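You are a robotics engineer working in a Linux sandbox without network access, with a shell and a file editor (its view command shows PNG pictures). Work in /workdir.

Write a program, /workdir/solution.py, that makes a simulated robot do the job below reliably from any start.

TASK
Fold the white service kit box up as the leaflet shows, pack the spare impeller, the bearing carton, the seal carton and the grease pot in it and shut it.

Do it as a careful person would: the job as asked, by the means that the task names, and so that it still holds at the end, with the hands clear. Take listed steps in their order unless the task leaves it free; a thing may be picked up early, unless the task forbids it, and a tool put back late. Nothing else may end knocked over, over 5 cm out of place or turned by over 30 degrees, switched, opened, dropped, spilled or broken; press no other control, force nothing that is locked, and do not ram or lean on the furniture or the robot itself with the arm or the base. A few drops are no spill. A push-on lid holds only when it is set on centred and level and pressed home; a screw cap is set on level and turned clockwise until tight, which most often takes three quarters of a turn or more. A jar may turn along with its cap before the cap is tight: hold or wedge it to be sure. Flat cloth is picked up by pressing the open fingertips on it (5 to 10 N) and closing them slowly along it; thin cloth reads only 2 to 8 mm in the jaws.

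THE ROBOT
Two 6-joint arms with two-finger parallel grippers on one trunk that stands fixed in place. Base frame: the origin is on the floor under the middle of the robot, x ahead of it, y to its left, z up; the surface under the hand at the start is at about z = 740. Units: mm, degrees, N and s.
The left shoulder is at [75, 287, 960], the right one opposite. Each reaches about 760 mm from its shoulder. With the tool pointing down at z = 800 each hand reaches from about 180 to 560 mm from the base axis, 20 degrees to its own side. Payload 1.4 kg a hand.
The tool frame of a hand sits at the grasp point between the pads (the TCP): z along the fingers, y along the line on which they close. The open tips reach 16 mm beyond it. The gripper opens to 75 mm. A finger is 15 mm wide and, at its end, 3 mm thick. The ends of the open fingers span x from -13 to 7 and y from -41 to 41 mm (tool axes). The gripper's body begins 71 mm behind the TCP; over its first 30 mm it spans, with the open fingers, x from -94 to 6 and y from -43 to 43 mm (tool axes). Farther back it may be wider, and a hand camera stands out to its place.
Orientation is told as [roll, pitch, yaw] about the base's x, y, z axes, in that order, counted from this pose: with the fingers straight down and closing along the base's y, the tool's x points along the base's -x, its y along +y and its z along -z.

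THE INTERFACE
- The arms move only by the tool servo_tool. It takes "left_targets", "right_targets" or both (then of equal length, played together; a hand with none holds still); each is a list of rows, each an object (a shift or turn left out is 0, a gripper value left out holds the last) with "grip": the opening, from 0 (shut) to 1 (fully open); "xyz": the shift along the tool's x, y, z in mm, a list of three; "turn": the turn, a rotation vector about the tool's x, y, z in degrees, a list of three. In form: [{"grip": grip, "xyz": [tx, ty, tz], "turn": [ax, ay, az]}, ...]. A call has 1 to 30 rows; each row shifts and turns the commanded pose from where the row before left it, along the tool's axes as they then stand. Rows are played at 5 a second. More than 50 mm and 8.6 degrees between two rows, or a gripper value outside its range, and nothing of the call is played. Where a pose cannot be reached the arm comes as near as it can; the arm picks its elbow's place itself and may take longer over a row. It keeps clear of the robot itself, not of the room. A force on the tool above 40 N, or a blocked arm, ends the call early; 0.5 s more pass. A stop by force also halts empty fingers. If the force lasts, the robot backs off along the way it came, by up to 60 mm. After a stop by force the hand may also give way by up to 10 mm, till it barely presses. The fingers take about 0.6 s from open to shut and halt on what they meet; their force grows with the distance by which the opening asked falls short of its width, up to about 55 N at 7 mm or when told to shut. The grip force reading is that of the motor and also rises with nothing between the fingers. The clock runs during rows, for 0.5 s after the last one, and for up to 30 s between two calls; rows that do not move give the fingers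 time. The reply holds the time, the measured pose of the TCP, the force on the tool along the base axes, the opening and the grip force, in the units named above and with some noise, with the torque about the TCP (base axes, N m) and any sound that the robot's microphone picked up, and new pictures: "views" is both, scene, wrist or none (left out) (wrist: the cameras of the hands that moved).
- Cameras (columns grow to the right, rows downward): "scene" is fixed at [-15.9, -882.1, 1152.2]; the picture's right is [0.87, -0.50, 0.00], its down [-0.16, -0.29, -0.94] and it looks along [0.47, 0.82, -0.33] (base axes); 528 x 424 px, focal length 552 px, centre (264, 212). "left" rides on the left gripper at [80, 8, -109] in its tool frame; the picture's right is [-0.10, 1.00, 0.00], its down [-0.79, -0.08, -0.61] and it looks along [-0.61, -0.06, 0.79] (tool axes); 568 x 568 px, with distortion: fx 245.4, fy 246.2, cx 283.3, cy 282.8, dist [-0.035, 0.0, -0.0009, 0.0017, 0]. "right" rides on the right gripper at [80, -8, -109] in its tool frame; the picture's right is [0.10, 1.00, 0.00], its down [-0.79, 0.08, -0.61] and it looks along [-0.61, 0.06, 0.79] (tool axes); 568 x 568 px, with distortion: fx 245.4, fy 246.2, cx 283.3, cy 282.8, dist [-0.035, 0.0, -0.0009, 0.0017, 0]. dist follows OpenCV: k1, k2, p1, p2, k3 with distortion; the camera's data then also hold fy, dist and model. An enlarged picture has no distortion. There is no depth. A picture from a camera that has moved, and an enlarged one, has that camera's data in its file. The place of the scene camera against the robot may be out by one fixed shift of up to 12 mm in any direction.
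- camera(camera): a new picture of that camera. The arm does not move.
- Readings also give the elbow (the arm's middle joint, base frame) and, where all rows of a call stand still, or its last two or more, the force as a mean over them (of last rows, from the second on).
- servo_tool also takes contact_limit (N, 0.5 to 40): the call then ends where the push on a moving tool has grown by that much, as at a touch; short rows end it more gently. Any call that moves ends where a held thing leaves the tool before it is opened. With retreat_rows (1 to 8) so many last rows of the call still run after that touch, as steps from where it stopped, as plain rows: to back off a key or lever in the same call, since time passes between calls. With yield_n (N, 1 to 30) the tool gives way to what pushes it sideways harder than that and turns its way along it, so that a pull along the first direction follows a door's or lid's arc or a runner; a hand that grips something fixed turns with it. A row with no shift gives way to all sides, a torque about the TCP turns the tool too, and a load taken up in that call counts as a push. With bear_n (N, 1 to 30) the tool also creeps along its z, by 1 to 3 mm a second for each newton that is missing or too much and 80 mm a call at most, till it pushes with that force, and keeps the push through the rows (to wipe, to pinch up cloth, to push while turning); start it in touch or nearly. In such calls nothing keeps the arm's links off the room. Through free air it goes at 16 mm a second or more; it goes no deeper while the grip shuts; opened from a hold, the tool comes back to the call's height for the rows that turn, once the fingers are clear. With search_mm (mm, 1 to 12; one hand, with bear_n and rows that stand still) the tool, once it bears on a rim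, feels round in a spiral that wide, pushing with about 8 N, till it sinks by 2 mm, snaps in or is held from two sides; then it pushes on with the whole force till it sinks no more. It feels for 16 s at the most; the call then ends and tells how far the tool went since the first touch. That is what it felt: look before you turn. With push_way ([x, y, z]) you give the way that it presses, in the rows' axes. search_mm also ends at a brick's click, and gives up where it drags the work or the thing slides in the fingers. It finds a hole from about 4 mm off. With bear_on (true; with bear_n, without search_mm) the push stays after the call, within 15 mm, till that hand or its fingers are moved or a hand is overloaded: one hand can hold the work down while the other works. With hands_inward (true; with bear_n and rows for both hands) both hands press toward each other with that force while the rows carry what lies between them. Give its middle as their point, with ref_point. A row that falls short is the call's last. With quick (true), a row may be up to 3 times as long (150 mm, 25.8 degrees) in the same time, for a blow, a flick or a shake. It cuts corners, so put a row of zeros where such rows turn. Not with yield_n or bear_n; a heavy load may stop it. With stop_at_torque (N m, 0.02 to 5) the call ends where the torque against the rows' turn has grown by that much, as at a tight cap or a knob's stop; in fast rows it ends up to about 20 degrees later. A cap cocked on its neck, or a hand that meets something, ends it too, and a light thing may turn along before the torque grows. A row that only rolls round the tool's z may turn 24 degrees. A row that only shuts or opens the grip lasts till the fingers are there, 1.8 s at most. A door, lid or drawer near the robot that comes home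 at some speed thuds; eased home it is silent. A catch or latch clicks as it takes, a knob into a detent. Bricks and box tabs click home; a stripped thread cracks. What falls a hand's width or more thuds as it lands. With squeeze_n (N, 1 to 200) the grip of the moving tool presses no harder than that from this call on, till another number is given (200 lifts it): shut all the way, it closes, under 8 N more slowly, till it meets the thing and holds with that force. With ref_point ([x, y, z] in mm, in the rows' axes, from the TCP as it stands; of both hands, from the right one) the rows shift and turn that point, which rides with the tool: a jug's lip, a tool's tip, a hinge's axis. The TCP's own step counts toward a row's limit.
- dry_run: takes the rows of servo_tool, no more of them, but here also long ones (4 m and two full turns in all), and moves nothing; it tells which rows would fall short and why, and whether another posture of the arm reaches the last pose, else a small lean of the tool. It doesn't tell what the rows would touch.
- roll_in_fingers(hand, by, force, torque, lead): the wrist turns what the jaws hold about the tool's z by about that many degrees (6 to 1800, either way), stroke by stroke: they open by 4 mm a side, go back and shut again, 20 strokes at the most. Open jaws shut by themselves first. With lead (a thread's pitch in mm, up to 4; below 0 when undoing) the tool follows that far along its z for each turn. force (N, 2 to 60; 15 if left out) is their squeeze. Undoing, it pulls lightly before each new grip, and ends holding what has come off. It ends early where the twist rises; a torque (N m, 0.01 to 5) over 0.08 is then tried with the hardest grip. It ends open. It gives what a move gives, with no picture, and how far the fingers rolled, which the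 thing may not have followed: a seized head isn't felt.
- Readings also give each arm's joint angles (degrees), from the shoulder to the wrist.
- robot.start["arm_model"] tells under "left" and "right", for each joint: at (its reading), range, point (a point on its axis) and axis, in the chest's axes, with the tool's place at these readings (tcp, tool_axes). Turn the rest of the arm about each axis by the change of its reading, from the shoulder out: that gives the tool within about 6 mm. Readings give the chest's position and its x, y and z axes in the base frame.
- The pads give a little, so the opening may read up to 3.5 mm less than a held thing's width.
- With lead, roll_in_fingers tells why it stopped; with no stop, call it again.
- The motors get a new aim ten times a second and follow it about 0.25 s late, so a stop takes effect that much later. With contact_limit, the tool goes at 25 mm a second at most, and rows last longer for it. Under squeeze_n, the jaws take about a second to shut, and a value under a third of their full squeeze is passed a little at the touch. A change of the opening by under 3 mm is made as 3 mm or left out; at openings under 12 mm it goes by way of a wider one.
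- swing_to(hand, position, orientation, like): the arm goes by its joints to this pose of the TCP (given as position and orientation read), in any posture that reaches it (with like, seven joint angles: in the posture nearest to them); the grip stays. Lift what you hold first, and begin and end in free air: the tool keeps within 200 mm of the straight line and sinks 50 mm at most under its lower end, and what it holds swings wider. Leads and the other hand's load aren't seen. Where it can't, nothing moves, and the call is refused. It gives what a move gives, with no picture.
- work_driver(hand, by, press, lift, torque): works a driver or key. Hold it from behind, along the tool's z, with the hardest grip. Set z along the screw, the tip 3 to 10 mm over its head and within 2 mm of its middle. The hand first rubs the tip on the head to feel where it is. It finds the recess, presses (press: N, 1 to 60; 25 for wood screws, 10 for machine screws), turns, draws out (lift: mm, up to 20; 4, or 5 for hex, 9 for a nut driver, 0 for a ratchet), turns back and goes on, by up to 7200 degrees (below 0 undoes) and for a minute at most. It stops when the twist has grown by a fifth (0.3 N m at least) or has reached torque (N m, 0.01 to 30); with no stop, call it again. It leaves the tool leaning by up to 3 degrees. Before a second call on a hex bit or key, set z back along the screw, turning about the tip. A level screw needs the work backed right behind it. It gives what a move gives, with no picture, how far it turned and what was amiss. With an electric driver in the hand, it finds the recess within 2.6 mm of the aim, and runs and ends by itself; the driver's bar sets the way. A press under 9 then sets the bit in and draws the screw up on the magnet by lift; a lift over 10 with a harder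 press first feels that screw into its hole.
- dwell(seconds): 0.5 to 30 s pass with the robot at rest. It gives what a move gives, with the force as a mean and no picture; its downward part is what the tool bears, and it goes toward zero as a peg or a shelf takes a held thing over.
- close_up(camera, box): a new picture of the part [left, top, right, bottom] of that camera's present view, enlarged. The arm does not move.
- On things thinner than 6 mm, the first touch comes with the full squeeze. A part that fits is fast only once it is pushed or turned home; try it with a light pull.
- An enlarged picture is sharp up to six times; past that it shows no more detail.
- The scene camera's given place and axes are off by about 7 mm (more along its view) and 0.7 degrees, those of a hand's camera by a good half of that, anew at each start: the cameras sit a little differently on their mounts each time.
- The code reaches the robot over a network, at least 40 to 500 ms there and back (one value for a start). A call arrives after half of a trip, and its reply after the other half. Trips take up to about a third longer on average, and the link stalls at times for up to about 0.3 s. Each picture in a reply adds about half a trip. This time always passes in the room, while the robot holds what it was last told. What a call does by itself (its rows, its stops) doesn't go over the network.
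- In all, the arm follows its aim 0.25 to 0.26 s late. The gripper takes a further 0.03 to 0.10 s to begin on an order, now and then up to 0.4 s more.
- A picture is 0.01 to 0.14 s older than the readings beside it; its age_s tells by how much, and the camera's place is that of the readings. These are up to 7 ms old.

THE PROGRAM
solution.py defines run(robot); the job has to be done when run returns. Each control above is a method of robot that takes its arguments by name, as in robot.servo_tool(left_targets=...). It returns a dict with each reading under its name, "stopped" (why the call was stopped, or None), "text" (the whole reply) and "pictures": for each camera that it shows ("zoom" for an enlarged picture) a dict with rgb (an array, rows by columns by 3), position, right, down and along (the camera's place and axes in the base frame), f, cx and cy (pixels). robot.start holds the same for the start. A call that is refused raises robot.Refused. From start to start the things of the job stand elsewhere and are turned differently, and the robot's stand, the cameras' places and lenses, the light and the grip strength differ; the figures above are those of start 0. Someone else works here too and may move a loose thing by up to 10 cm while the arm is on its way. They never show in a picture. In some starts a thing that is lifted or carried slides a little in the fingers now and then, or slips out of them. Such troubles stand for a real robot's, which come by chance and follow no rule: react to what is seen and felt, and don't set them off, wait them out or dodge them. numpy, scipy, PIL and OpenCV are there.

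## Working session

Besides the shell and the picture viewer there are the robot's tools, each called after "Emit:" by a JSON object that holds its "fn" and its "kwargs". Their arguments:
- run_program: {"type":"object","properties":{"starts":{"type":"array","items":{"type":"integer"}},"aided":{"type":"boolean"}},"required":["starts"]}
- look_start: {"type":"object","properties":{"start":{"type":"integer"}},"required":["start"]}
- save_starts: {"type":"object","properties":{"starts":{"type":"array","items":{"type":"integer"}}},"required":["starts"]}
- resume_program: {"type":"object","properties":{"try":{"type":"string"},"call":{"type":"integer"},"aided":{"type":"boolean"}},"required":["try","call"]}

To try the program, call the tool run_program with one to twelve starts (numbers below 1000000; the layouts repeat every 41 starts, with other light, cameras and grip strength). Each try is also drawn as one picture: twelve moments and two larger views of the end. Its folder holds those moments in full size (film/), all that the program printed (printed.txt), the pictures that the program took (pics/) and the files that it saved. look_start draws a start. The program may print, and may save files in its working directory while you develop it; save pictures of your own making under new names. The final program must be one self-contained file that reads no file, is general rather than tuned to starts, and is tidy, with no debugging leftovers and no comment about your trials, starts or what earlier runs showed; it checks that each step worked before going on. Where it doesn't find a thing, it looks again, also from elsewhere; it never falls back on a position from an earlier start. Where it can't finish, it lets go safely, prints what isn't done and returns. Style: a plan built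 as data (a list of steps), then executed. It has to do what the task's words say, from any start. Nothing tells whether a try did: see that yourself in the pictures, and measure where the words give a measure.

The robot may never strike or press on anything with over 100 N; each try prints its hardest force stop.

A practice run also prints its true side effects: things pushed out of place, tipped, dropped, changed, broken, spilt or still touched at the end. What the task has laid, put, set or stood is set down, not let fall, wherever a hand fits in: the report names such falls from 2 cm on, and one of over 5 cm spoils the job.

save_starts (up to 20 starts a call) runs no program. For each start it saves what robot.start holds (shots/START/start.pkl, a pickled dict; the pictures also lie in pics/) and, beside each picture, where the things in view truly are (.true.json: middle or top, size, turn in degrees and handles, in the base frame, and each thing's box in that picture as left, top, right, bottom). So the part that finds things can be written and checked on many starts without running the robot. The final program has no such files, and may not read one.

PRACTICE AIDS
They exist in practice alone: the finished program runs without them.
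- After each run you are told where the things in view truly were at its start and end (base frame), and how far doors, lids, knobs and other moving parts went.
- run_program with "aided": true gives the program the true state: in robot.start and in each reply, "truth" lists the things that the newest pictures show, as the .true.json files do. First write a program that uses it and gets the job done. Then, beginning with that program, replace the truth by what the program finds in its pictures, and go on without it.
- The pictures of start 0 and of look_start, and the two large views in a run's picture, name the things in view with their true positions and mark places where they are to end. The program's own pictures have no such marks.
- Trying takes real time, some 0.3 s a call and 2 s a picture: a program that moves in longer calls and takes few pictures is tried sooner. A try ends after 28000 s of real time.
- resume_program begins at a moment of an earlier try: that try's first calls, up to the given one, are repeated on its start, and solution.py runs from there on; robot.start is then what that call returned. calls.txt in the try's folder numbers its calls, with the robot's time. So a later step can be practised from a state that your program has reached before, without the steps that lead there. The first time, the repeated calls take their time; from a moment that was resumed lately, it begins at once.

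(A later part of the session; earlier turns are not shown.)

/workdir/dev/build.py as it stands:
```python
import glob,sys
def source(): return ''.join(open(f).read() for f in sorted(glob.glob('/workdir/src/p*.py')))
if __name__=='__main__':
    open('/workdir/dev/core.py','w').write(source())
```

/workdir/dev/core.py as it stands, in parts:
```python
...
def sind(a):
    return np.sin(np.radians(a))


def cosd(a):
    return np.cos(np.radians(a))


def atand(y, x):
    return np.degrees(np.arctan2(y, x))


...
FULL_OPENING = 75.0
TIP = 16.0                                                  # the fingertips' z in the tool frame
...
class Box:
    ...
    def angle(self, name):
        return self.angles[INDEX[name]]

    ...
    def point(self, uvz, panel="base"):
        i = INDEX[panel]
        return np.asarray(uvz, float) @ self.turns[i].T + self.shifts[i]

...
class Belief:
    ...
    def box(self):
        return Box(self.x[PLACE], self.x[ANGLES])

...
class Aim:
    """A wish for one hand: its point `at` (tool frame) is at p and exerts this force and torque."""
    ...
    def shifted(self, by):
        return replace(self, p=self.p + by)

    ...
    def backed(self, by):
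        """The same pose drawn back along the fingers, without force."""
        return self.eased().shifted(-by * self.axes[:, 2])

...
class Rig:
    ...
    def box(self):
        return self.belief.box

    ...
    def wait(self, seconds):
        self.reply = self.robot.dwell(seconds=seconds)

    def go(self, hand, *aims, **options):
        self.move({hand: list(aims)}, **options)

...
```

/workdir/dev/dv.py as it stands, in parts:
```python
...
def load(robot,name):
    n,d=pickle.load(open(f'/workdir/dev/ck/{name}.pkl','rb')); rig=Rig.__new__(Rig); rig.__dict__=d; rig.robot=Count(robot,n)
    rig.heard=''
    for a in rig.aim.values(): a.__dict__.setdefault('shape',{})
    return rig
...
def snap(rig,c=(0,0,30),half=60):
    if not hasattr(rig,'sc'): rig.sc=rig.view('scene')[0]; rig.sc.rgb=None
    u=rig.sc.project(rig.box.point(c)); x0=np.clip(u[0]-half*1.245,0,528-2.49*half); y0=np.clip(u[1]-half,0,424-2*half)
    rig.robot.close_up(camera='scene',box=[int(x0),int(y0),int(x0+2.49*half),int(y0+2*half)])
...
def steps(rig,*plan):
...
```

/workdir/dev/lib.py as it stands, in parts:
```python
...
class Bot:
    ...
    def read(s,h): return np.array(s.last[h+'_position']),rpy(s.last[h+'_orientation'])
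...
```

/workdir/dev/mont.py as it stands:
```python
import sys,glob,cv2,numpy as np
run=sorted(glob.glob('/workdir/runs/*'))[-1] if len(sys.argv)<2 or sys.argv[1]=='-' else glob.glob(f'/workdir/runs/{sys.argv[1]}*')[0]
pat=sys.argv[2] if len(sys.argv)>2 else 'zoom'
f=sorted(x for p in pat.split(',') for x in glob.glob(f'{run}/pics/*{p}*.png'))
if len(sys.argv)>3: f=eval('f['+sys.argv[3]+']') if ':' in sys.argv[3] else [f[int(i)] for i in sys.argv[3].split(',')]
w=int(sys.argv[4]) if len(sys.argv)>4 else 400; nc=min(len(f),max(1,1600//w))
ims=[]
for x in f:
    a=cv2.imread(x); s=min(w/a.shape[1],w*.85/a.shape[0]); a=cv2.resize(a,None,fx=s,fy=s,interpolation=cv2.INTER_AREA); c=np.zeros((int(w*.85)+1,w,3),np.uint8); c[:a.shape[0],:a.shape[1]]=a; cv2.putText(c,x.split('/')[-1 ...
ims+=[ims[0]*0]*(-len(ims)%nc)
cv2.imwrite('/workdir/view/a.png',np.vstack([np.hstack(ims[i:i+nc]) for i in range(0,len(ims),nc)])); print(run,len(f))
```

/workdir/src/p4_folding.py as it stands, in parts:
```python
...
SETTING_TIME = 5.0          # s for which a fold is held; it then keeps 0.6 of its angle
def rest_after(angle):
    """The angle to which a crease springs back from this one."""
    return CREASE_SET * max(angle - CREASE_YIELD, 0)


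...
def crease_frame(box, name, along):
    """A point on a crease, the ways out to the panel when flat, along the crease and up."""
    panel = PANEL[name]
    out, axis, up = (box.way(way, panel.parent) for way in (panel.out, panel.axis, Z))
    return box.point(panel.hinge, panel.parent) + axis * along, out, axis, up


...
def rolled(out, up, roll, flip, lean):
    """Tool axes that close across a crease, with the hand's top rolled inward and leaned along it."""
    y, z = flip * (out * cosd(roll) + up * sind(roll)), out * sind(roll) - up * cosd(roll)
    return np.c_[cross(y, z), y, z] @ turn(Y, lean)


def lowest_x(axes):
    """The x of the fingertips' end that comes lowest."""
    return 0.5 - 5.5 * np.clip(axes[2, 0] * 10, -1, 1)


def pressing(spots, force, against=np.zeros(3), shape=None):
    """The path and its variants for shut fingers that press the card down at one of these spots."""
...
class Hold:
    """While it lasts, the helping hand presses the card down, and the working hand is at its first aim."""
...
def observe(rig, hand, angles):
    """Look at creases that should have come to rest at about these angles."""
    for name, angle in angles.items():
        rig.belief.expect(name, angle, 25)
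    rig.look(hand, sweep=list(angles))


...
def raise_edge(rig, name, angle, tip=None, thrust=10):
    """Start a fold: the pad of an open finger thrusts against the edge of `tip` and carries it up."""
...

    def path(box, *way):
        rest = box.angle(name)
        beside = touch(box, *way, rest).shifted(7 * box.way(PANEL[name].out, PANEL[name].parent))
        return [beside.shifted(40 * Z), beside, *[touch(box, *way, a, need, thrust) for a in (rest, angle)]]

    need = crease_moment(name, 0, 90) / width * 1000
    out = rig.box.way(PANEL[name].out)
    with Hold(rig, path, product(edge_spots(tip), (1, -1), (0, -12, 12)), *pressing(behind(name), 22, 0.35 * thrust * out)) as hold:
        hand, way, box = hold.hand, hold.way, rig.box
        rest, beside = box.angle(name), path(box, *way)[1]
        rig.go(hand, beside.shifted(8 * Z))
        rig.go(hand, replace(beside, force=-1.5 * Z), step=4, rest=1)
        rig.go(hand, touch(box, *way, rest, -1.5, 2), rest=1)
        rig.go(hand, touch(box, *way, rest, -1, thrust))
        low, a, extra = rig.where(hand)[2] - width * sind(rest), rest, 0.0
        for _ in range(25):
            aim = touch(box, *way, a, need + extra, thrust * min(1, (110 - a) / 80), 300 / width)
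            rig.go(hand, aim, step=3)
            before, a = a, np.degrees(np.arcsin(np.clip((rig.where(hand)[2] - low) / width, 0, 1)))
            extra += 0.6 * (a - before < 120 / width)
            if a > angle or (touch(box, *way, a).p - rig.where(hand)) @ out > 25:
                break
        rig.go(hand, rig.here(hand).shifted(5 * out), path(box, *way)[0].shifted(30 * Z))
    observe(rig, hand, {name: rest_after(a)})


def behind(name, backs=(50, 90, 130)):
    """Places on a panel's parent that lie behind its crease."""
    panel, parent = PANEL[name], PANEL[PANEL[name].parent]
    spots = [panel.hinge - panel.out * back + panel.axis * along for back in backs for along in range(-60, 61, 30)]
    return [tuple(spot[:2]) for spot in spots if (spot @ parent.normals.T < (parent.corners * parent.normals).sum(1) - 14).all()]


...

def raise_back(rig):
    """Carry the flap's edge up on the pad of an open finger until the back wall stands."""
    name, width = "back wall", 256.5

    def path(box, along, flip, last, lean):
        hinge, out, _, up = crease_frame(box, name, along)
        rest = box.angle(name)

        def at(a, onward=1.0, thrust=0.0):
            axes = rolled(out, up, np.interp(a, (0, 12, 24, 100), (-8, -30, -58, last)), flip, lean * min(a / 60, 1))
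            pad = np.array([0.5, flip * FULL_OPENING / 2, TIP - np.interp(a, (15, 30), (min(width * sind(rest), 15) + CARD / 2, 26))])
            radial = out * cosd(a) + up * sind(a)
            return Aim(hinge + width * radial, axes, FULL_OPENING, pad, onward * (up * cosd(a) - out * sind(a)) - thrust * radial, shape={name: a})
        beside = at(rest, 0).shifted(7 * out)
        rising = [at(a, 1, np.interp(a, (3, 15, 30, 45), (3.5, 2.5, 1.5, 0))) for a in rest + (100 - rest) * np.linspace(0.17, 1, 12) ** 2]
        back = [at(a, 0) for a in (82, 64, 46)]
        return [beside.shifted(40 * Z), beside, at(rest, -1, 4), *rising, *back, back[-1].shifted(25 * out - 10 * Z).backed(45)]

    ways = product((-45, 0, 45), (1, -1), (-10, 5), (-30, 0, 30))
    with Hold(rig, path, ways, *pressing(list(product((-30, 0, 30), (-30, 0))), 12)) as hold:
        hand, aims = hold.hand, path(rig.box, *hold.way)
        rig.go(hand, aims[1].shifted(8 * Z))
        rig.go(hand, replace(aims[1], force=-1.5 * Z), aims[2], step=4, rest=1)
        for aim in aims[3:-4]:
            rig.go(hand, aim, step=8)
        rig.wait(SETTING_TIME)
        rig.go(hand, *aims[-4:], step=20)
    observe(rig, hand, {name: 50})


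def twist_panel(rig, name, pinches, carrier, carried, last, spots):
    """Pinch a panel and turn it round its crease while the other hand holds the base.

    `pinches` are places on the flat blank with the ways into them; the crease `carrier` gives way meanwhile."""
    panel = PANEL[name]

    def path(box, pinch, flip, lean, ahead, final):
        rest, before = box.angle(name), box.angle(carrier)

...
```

```bash
cd /workdir
python3 - <<'E'
s=open('src/p4_folding.py').read()
a=s.index("def raise_back("); b=s.index("def twist_panel(")
s=s[:a]+'''def raise_back(rig):
    """Put an open finger under the lifted flap and carry it up until the back wall stands."""
    def path(box, along, flip, last, lean):
        hinge, out, _, up = crease_frame(box, "back wall", along)
        edge = box.point([0, 343, 0], "flap") - hinge
        width, rest = np.hypot(edge @ out, edge @ up), atand(edge @ up, edge @ out)
        low = max(rest - 5, 0.5)

        def at(a, under=24, force=0.0):
            axes = rolled(out, up, np.interp(a, (10, 25, 100), (-45, -58, last)), flip, lean * min(a / 60, 1))
            tip = np.array([lowest_x(axes), flip * FULL_OPENING / 2, TIP])
            shape = {"back wall": np.clip(box.angle("back wall") + a - rest + 3, box.angle("back wall"), 90)}
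            return Aim(hinge + (width - under) * (out * cosd(a) + up * sind(a)), axes, FULL_OPENING, tip,
                       force * (up * cosd(a) - out * sind(a)), shape=shape)
        rising = [at(a, force=1.2) for a in np.linspace(rest + 3, 96 + box.angle("lid"), 9)]
        return [at(low, -10).shifted(50 * Z + 20 * out), at(low, -10), at(low, 8), *rising, at(80), at(60), at(48), at(48, -15).backed(20)]

    ways = product((-45, 0, 45), (1, -1), (-10, 5), (-30, 0, 30))
    with Hold(rig, path, ways, *pressing(behind("back wall"), 12)) as hold:
        aims = path(rig.box, *hold.way)
        rig.go(hold.hand, *aims[:-4], step=10)
        rig.wait(SETTING_TIME)
        rig.go(hold.hand, *aims[-4:], step=20)
    observe(rig, hold.hand, {"back wall": 50, "lid": rig.box.angle("lid")})


'''+s[b:]
s=s.replace("*pressing(behind(name), 22, 0.35 * thrust * out)","*pressing(behind(name), 2.2 * thrust, 0.35 * thrust * out)")
s=s.replace("""    observe(rig, hand, {name: rest_after(a)})
""","""    observe(rig, hand, {name: rest_after(a)} if name != "back wall" else {name: 2, "lid": rest_after(a)})
""")
open('src/p4_folding.py','w').write(s)
E
python3 dev/build.py
cat > solution.py <<'E'
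import sys; sys.path.insert(0,'/workdir/dev')
from dv import *
def run(robot):
    rig=load(robot,'front')
    steps(rig,(raise_edge,'back wall',28,'flap',5),(snap,(0,200,40),70),('braised',),(raise_back,),(snap,(0,150,80),70),('back',),(wing,'right',115),(wing,'right',152),(wing,'left',115),(wing,'left',152),('wings',),(snap,(0,150,80),70),(flap,152),('flap',)); snap(rig,(0,150,80),70)
E
```

```text
(no output)
```

Emit:
{"fn": "resume_program", "kwargs": {"try": "048_start0", "call": 283, "aided": true}}

```text
start 0: the program ran to its end; ended at 624 s after 36 calls; force stops 0; side effects: none; picture: runs/055_start0/film.png
truly, at the start (base frame, mm): white service kit box middle [428.0, 18.0, 741.0], turned -175.0 degrees; spare impeller middle [639.0, 179.0, 749.0], turned 109.0 degrees; white service kit box inside top [428.0, 16.0, 743.0], turned -175.0 degrees; bearing carton middle [424.0, 270.0, 748.0], turned -92.0 degrees; seal carton middle [508.0, -498.0, 749.0], turned -111.0 degrees; grease pot middle [302.0, -366.0, 749.0], turned -155.0 degrees; white service kit box right lid wing middle [334.0, -213.0, 741.0], turned to 0.0 degrees (shut 90.0, open 0.0); white service kit box lid middle [446.0, -201.0, 741.0], turned to 0.0 degrees (shut 90.0, open 0.0); white service kit box lid flap middle [454.0, -303.0, 741.0], turned to 0.0 degrees (shut 90.0, open 0.0); white service kit box right back ear middle [315.0, -104.0, 741.0], turned to 0.0 degrees (shut 90.0, open 0.0); white service kit box right front ear middle [297.0, 120.0, 741.0], turned to -0.0 degrees (shut 90.0, open 0.0); white service kit box back wall middle [437.0, -94.0, 741.0], turned to -0.0 degrees (shut 90.0, open 0.0); white service kit box right side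 middle [306.0, 8.0, 741.0], turned to 0.0 degrees (shut 90.0, open 0.0); white service kit box left lid wing middle [557.0, -195.0, 741.0], turned to 0.0 degrees (shut 90.0, open 0.0); white service kit box front wall middle [419.0, 130.0, 741.0], turned to -0.0 degrees (shut 90.0, open 0.0); white service kit box wall top middle [416.0, 158.0, 741.0], turned to -0.0 degrees (shut 90.0, open 0.0)
truly, at the end (base frame, mm): white service kit box middle [389.0, 30.0, 741.0], turned -179.0 degrees; spare impeller middle [639.0, 179.0, 749.0], turned 109.0 degrees; white service kit box inside top [389.0, 28.0, 743.0], turned -179.0 degrees; bearing carton middle [424.0, 270.0, 748.0], turned -92.0 degrees; seal carton middle [508.0, -498.0, 749.0], turned -111.0 degrees; grease pot middle [302.0, -366.0, 749.0], turned -155.0 degrees; white service kit box wall top middle [388.0, 113.0, 793.0], turned to 80.9 degrees (shut 90.0, open 0.0); white service kit box inner wall middle [388.0, 110.0, 768.0], turned to 98.2 degrees (shut 90.0, open 0.0); white service kit box lid flap middle [393.0, -292.0, 751.0], turned to 0.8 degrees (shut 90.0, open 0.0); white service kit box front wall middle [388.0, 117.0, 767.0], turned to 89.5 degrees (shut 90.0, open 0.0); white service kit box right front ear middle [320.0, 112.0, 768.0], turned to 89.6 degrees (shut 90.0, open 0.0); white service kit box left front ear middle [455.0, 114.0, 768.0], turned to 89.6 degrees (shut 90.0, open 0.0); white service kit box right side middle [292.0, 28.0, 767.0], turned to 88.7 degrees (shut 90.0, open 0.0); white service kit box left side middle [486.0, 31.0, 767.0], turned to 88.7 degrees (shut 90.0, open 0.0); white service kit box lid middle [392.0, -189.0, 745.0], turned to 2.8 degrees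 (shut 90.0, open 0.0); white service kit box right back ear middle [321.0, -54.0, 768.0], turned to 90.6 degrees (shut 90.0, open 0.0)
truly, parts that move: white service kit box right lid wing turns from 90 (shut) to 0 (open) degrees: 0 at the start, 0 to 0.3 on the way, 0.3 at the end; white service kit box lid turns from 90 (shut) to 0 (open) degrees: 0 at the start, -0.2 to 20.5 on the way, 2.8 at the end; white service kit box lid flap turns from 90 (shut) to 0 (open) degrees: 0 at the start, 0 to 2.8 on the way, 0.8 at the end; white service kit box right back ear turns from 90 (shut) to 0 (open) degrees: 0 at the start, 0 to 90.6 on the way, 90.6 at the end; white service kit box right front ear turns from 90 (shut) to 0 (open) degrees: -0 at the start, -0 to 89.6 on the way, 89.6 at the end; white service kit box back wall turns from 90 (shut) to 0 (open) degrees: -0 at the start, -0 to 0.1 on the way, 0.1 at the end; white service kit box right side turns from 90 (shut) to 0 (open) degrees: 0 at the start, 0 to 88.8 on the way, 88.7 at the end; white service kit box left lid wing turns from 90 (shut) to 0 (open) degrees: 0 at the start, 0 to 0.2 on the way, 0.2 at the end
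t621 raise_edge back wall FW=90/89 IW=98/98 LFE=90/90 LID=3/3 LS=89/89 RBE=91/91 RFE=90/90 RS=89/89 WT=81/81 d(-1,2,-0.5)@389,30,-179
t621 snap  d(-1,2,-0.5)@389,30,-179
CK braised 055_start0 call 318 t 621.4
TROUBLE raise_back [] the arms can't do that together where the box lies
```

```bash
cd /workdir; python3 dev/mont.py - zoom 0:4 400
```

```text
/workdir/runs/055_start0 2
```

View /workdir/view/a.png

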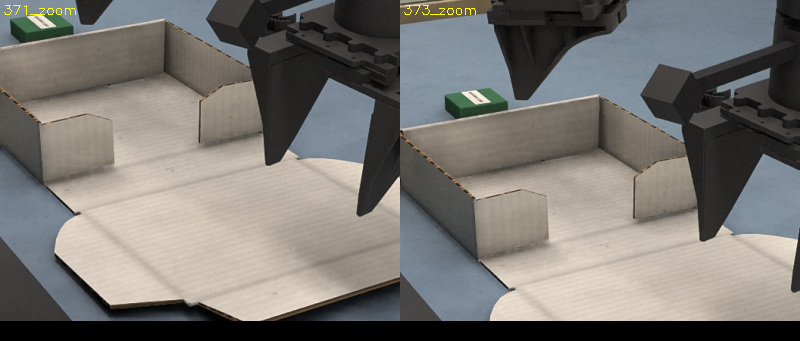

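```bash
cd /workdir && ls -la . src dev && wc -l src/*.py dev/dv.py dev/off.py
```

```text
.:
total 56
drwxr-xr-x  9 agent agent  4096 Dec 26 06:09 .
drwxr-xr-x 22 root  root   4096 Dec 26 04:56 ..
drwxr-xr-x  4 agent agent  4096 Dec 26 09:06 dev
-rw-r--r--  1 agent agent  1177 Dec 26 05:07 geo.py
drwxr-xr-x  2 agent agent  4096 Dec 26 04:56 pics
drwxr-xr-x 57 agent agent  4096 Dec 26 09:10 runs
drwxr-xr-x 42 agent agent  4096 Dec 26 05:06 shots
-rw-r--r--  1 agent agent   390 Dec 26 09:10 solution.py
drwxr-xr-x  2 agent agent  4096 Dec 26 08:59 src
drwxr-xr-x  3 agent agent  4096 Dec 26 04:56 start0
drwxr-xr-x  2 agent agent  4096 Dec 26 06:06 view

dev:
total 27780
drwxr-xr-x 4 agent agent     4096 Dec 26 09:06 .
drwxr-xr-x 9 agent agent     4096 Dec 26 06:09 ..
drwxr-xr-x 2 agent agent     4096 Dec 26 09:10 __pycache__
-rw-r--r-- 1 agent agent 27166091 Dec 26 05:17 ba.pkl
-rw-r--r-- 1 agent agent     4431 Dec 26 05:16 ba.py
-rw-r--r-- 1 agent agent      838 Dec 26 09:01 blk.py
-rw-r--r-- 1 agent agent      188 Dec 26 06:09 build.py
-rw-r--r-- 1 agent agent     2455 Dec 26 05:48 c1.py
-rw-r--r-- 1 agent agent     1546 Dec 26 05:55 c2.py
-rw-r--r-- 1 agent agent     1343 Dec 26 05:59 c3.py
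-rw-r--r-- 1 agent agent     1480 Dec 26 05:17 cal.py
-rw-r--r-- 1 agent agent   873077 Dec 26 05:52 cal2.pkl
-rw-r--r-- 1 agent agent      937 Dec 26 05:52 cal2.py
-rw-r--r-- 1 agent agent     1748 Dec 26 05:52 cal3.py
-rw-r--r-- 1 agent agent     2136 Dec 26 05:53 cal4.py
-rw-r--r-- 1 agent agent     2462 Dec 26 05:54 cal5.py
-rw-r--r-- 1 agent agent     1732 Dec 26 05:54 cal6.py
drwxr-xr-x 2 agent agent     4096 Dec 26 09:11 ck
-rw-r--r-- 1 agent agent      901 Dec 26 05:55 col.py
-rw-r--r-- 1 agent agent    23036 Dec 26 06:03 col2.pkl
-rw-r--r-- 1 agent agent     1130 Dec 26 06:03 col2.py
-rw-r--r-- 1 agent agent     2047 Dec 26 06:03 col3.py
-rw-r--r-- 1 agent agent    67288 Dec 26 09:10 core.py
-rw-r--r-- 1 agent agent    11769 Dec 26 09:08 dv.py
-rw-r--r-- 1 agent agent     2090 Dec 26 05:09 e1.py
-rw-r--r-- 1 agent agent     1114 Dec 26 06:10 e10.py
-rw-r--r-- 1 agent agent     1055 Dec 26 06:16 e11.py
-rw-r--r-- 1 agent agent     1763 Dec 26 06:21 e12.py
-rw-r--r-- 1 agent agent     1424 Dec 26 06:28 e13.py
-rw-r--r-- 1 agent agent      947 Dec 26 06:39 e14.py
-rw-r--r-- 1 agent agent      369 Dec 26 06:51 e15.py
-rw-r--r-- 1 agent agent     1540 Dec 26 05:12 e2.py
-rw-r--r-- 1 agent agent     1156 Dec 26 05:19 e3.py
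-rw-r--r-- 1 agent agent      982 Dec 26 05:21 e4.py
-rw-r--r-- 1 agent agent     1350 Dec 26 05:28 e5.py
-rw-r--r-- 1 agent agent     1458 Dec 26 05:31 e6.py
-rw-r--r-- 1 agent agent     1724 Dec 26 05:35 e7.py
-rw-r--r-- 1 agent agent     1702 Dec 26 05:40 e8.py
-rw-r--r-- 1 agent agent     1879 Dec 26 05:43 e9.py
-rw-r--r-- 1 agent agent     3908 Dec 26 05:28 ex.py
-rw-r--r-- 1 agent agent     1119 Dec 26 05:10 kin.py
-rw-r--r-- 1 agent agent     1819 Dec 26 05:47 lay.py
-rwxr-xr-x 1 agent agent      146 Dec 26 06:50 lg
-rw-r--r-- 1 agent agent     4874 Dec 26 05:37 lib.py
-rwxr-xr-x 1 agent agent      195 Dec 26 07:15 lp
-rwxr-xr-x 1 agent agent      156 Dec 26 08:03 ls
-rw-r--r-- 1 agent agent      930 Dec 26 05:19 mont.py
-rw-r--r-- 1 agent agent     3031 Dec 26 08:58 off.py
-rw-r--r-- 1 agent agent     2036 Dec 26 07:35 old_crimp.py
-rw-r--r-- 1 agent agent    14123 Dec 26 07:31 old_p4.py
-rw-r--r-- 1 agent agent     2491 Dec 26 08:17 old_sweep.py
-rw-r--r-- 1 agent agent     1008 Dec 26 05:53 plot.py
-rw-r--r-- 1 agent agent     1692 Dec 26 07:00 pp.py
-rw-r--r-- 1 agent agent      860 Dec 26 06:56 raw.py
-rw-r--r-- 1 agent agent     1139 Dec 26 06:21 s1.py
-rw-r--r-- 1 agent agent      829 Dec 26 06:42 s2.py
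-rw-r--r-- 1 agent agent      359 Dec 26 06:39 s3.py
-rw-r--r-- 1 agent agent      548 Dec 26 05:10 t1.py
-rw-r--r-- 1 agent agent      631 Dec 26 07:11 t10.py
-rw-r--r-- 1 agent agent      423 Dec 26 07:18 t11.py
-rw-r--r-- 1 agent agent      598 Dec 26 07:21 t12.py
-rw-r--r-- 1 agent agent      377 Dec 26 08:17 t13.py
-rw-r--r-- 1 agent agent      883 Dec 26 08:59 t14.py
-rw-r--r-- 1 agent agent      721 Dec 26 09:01 t15.py
-rw-r--r-- 1 agent agent      626 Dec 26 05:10 t2.py
-rw-r--r-- 1 agent agent     1088 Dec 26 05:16 t3.py
-rw-r--r-- 1 agent agent     1017 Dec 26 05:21 t4.py
-rw-r--r-- 1 agent agent      634 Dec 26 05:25 t5.py
-rw-r--r-- 1 agent agent      976 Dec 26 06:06 t6.py
-rw-r--r-- 1 agent agent      761 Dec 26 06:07 t7.py
-rw-r--r-- 1 agent agent     1335 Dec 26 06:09 t8.py
-rw-r--r-- 1 agent agent      848 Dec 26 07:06 t9.py

src:
total 84
drwxr-xr-x 2 agent agent  4096 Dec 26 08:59 .
drwxr-xr-x 9 agent agent  4096 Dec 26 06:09 ..
-rw-r--r-- 1 agent agent 12890 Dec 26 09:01 p1_geometry.py
-rw-r--r-- 1 agent agent 14599 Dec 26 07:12 p2_sight.py
-rw-r--r-- 1 agent agent 19259 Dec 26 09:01 p3_motion.py
-rw-r--r-- 1 agent agent 20540 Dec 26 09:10 p4_folding.py
  310 src/p1_geometry.py
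  286 src/p2_sight.py
  386 src/p3_motion.py
  381 src/p4_folding.py
  184 dev/dv.py
   57 dev/off.py
 1604 total
```

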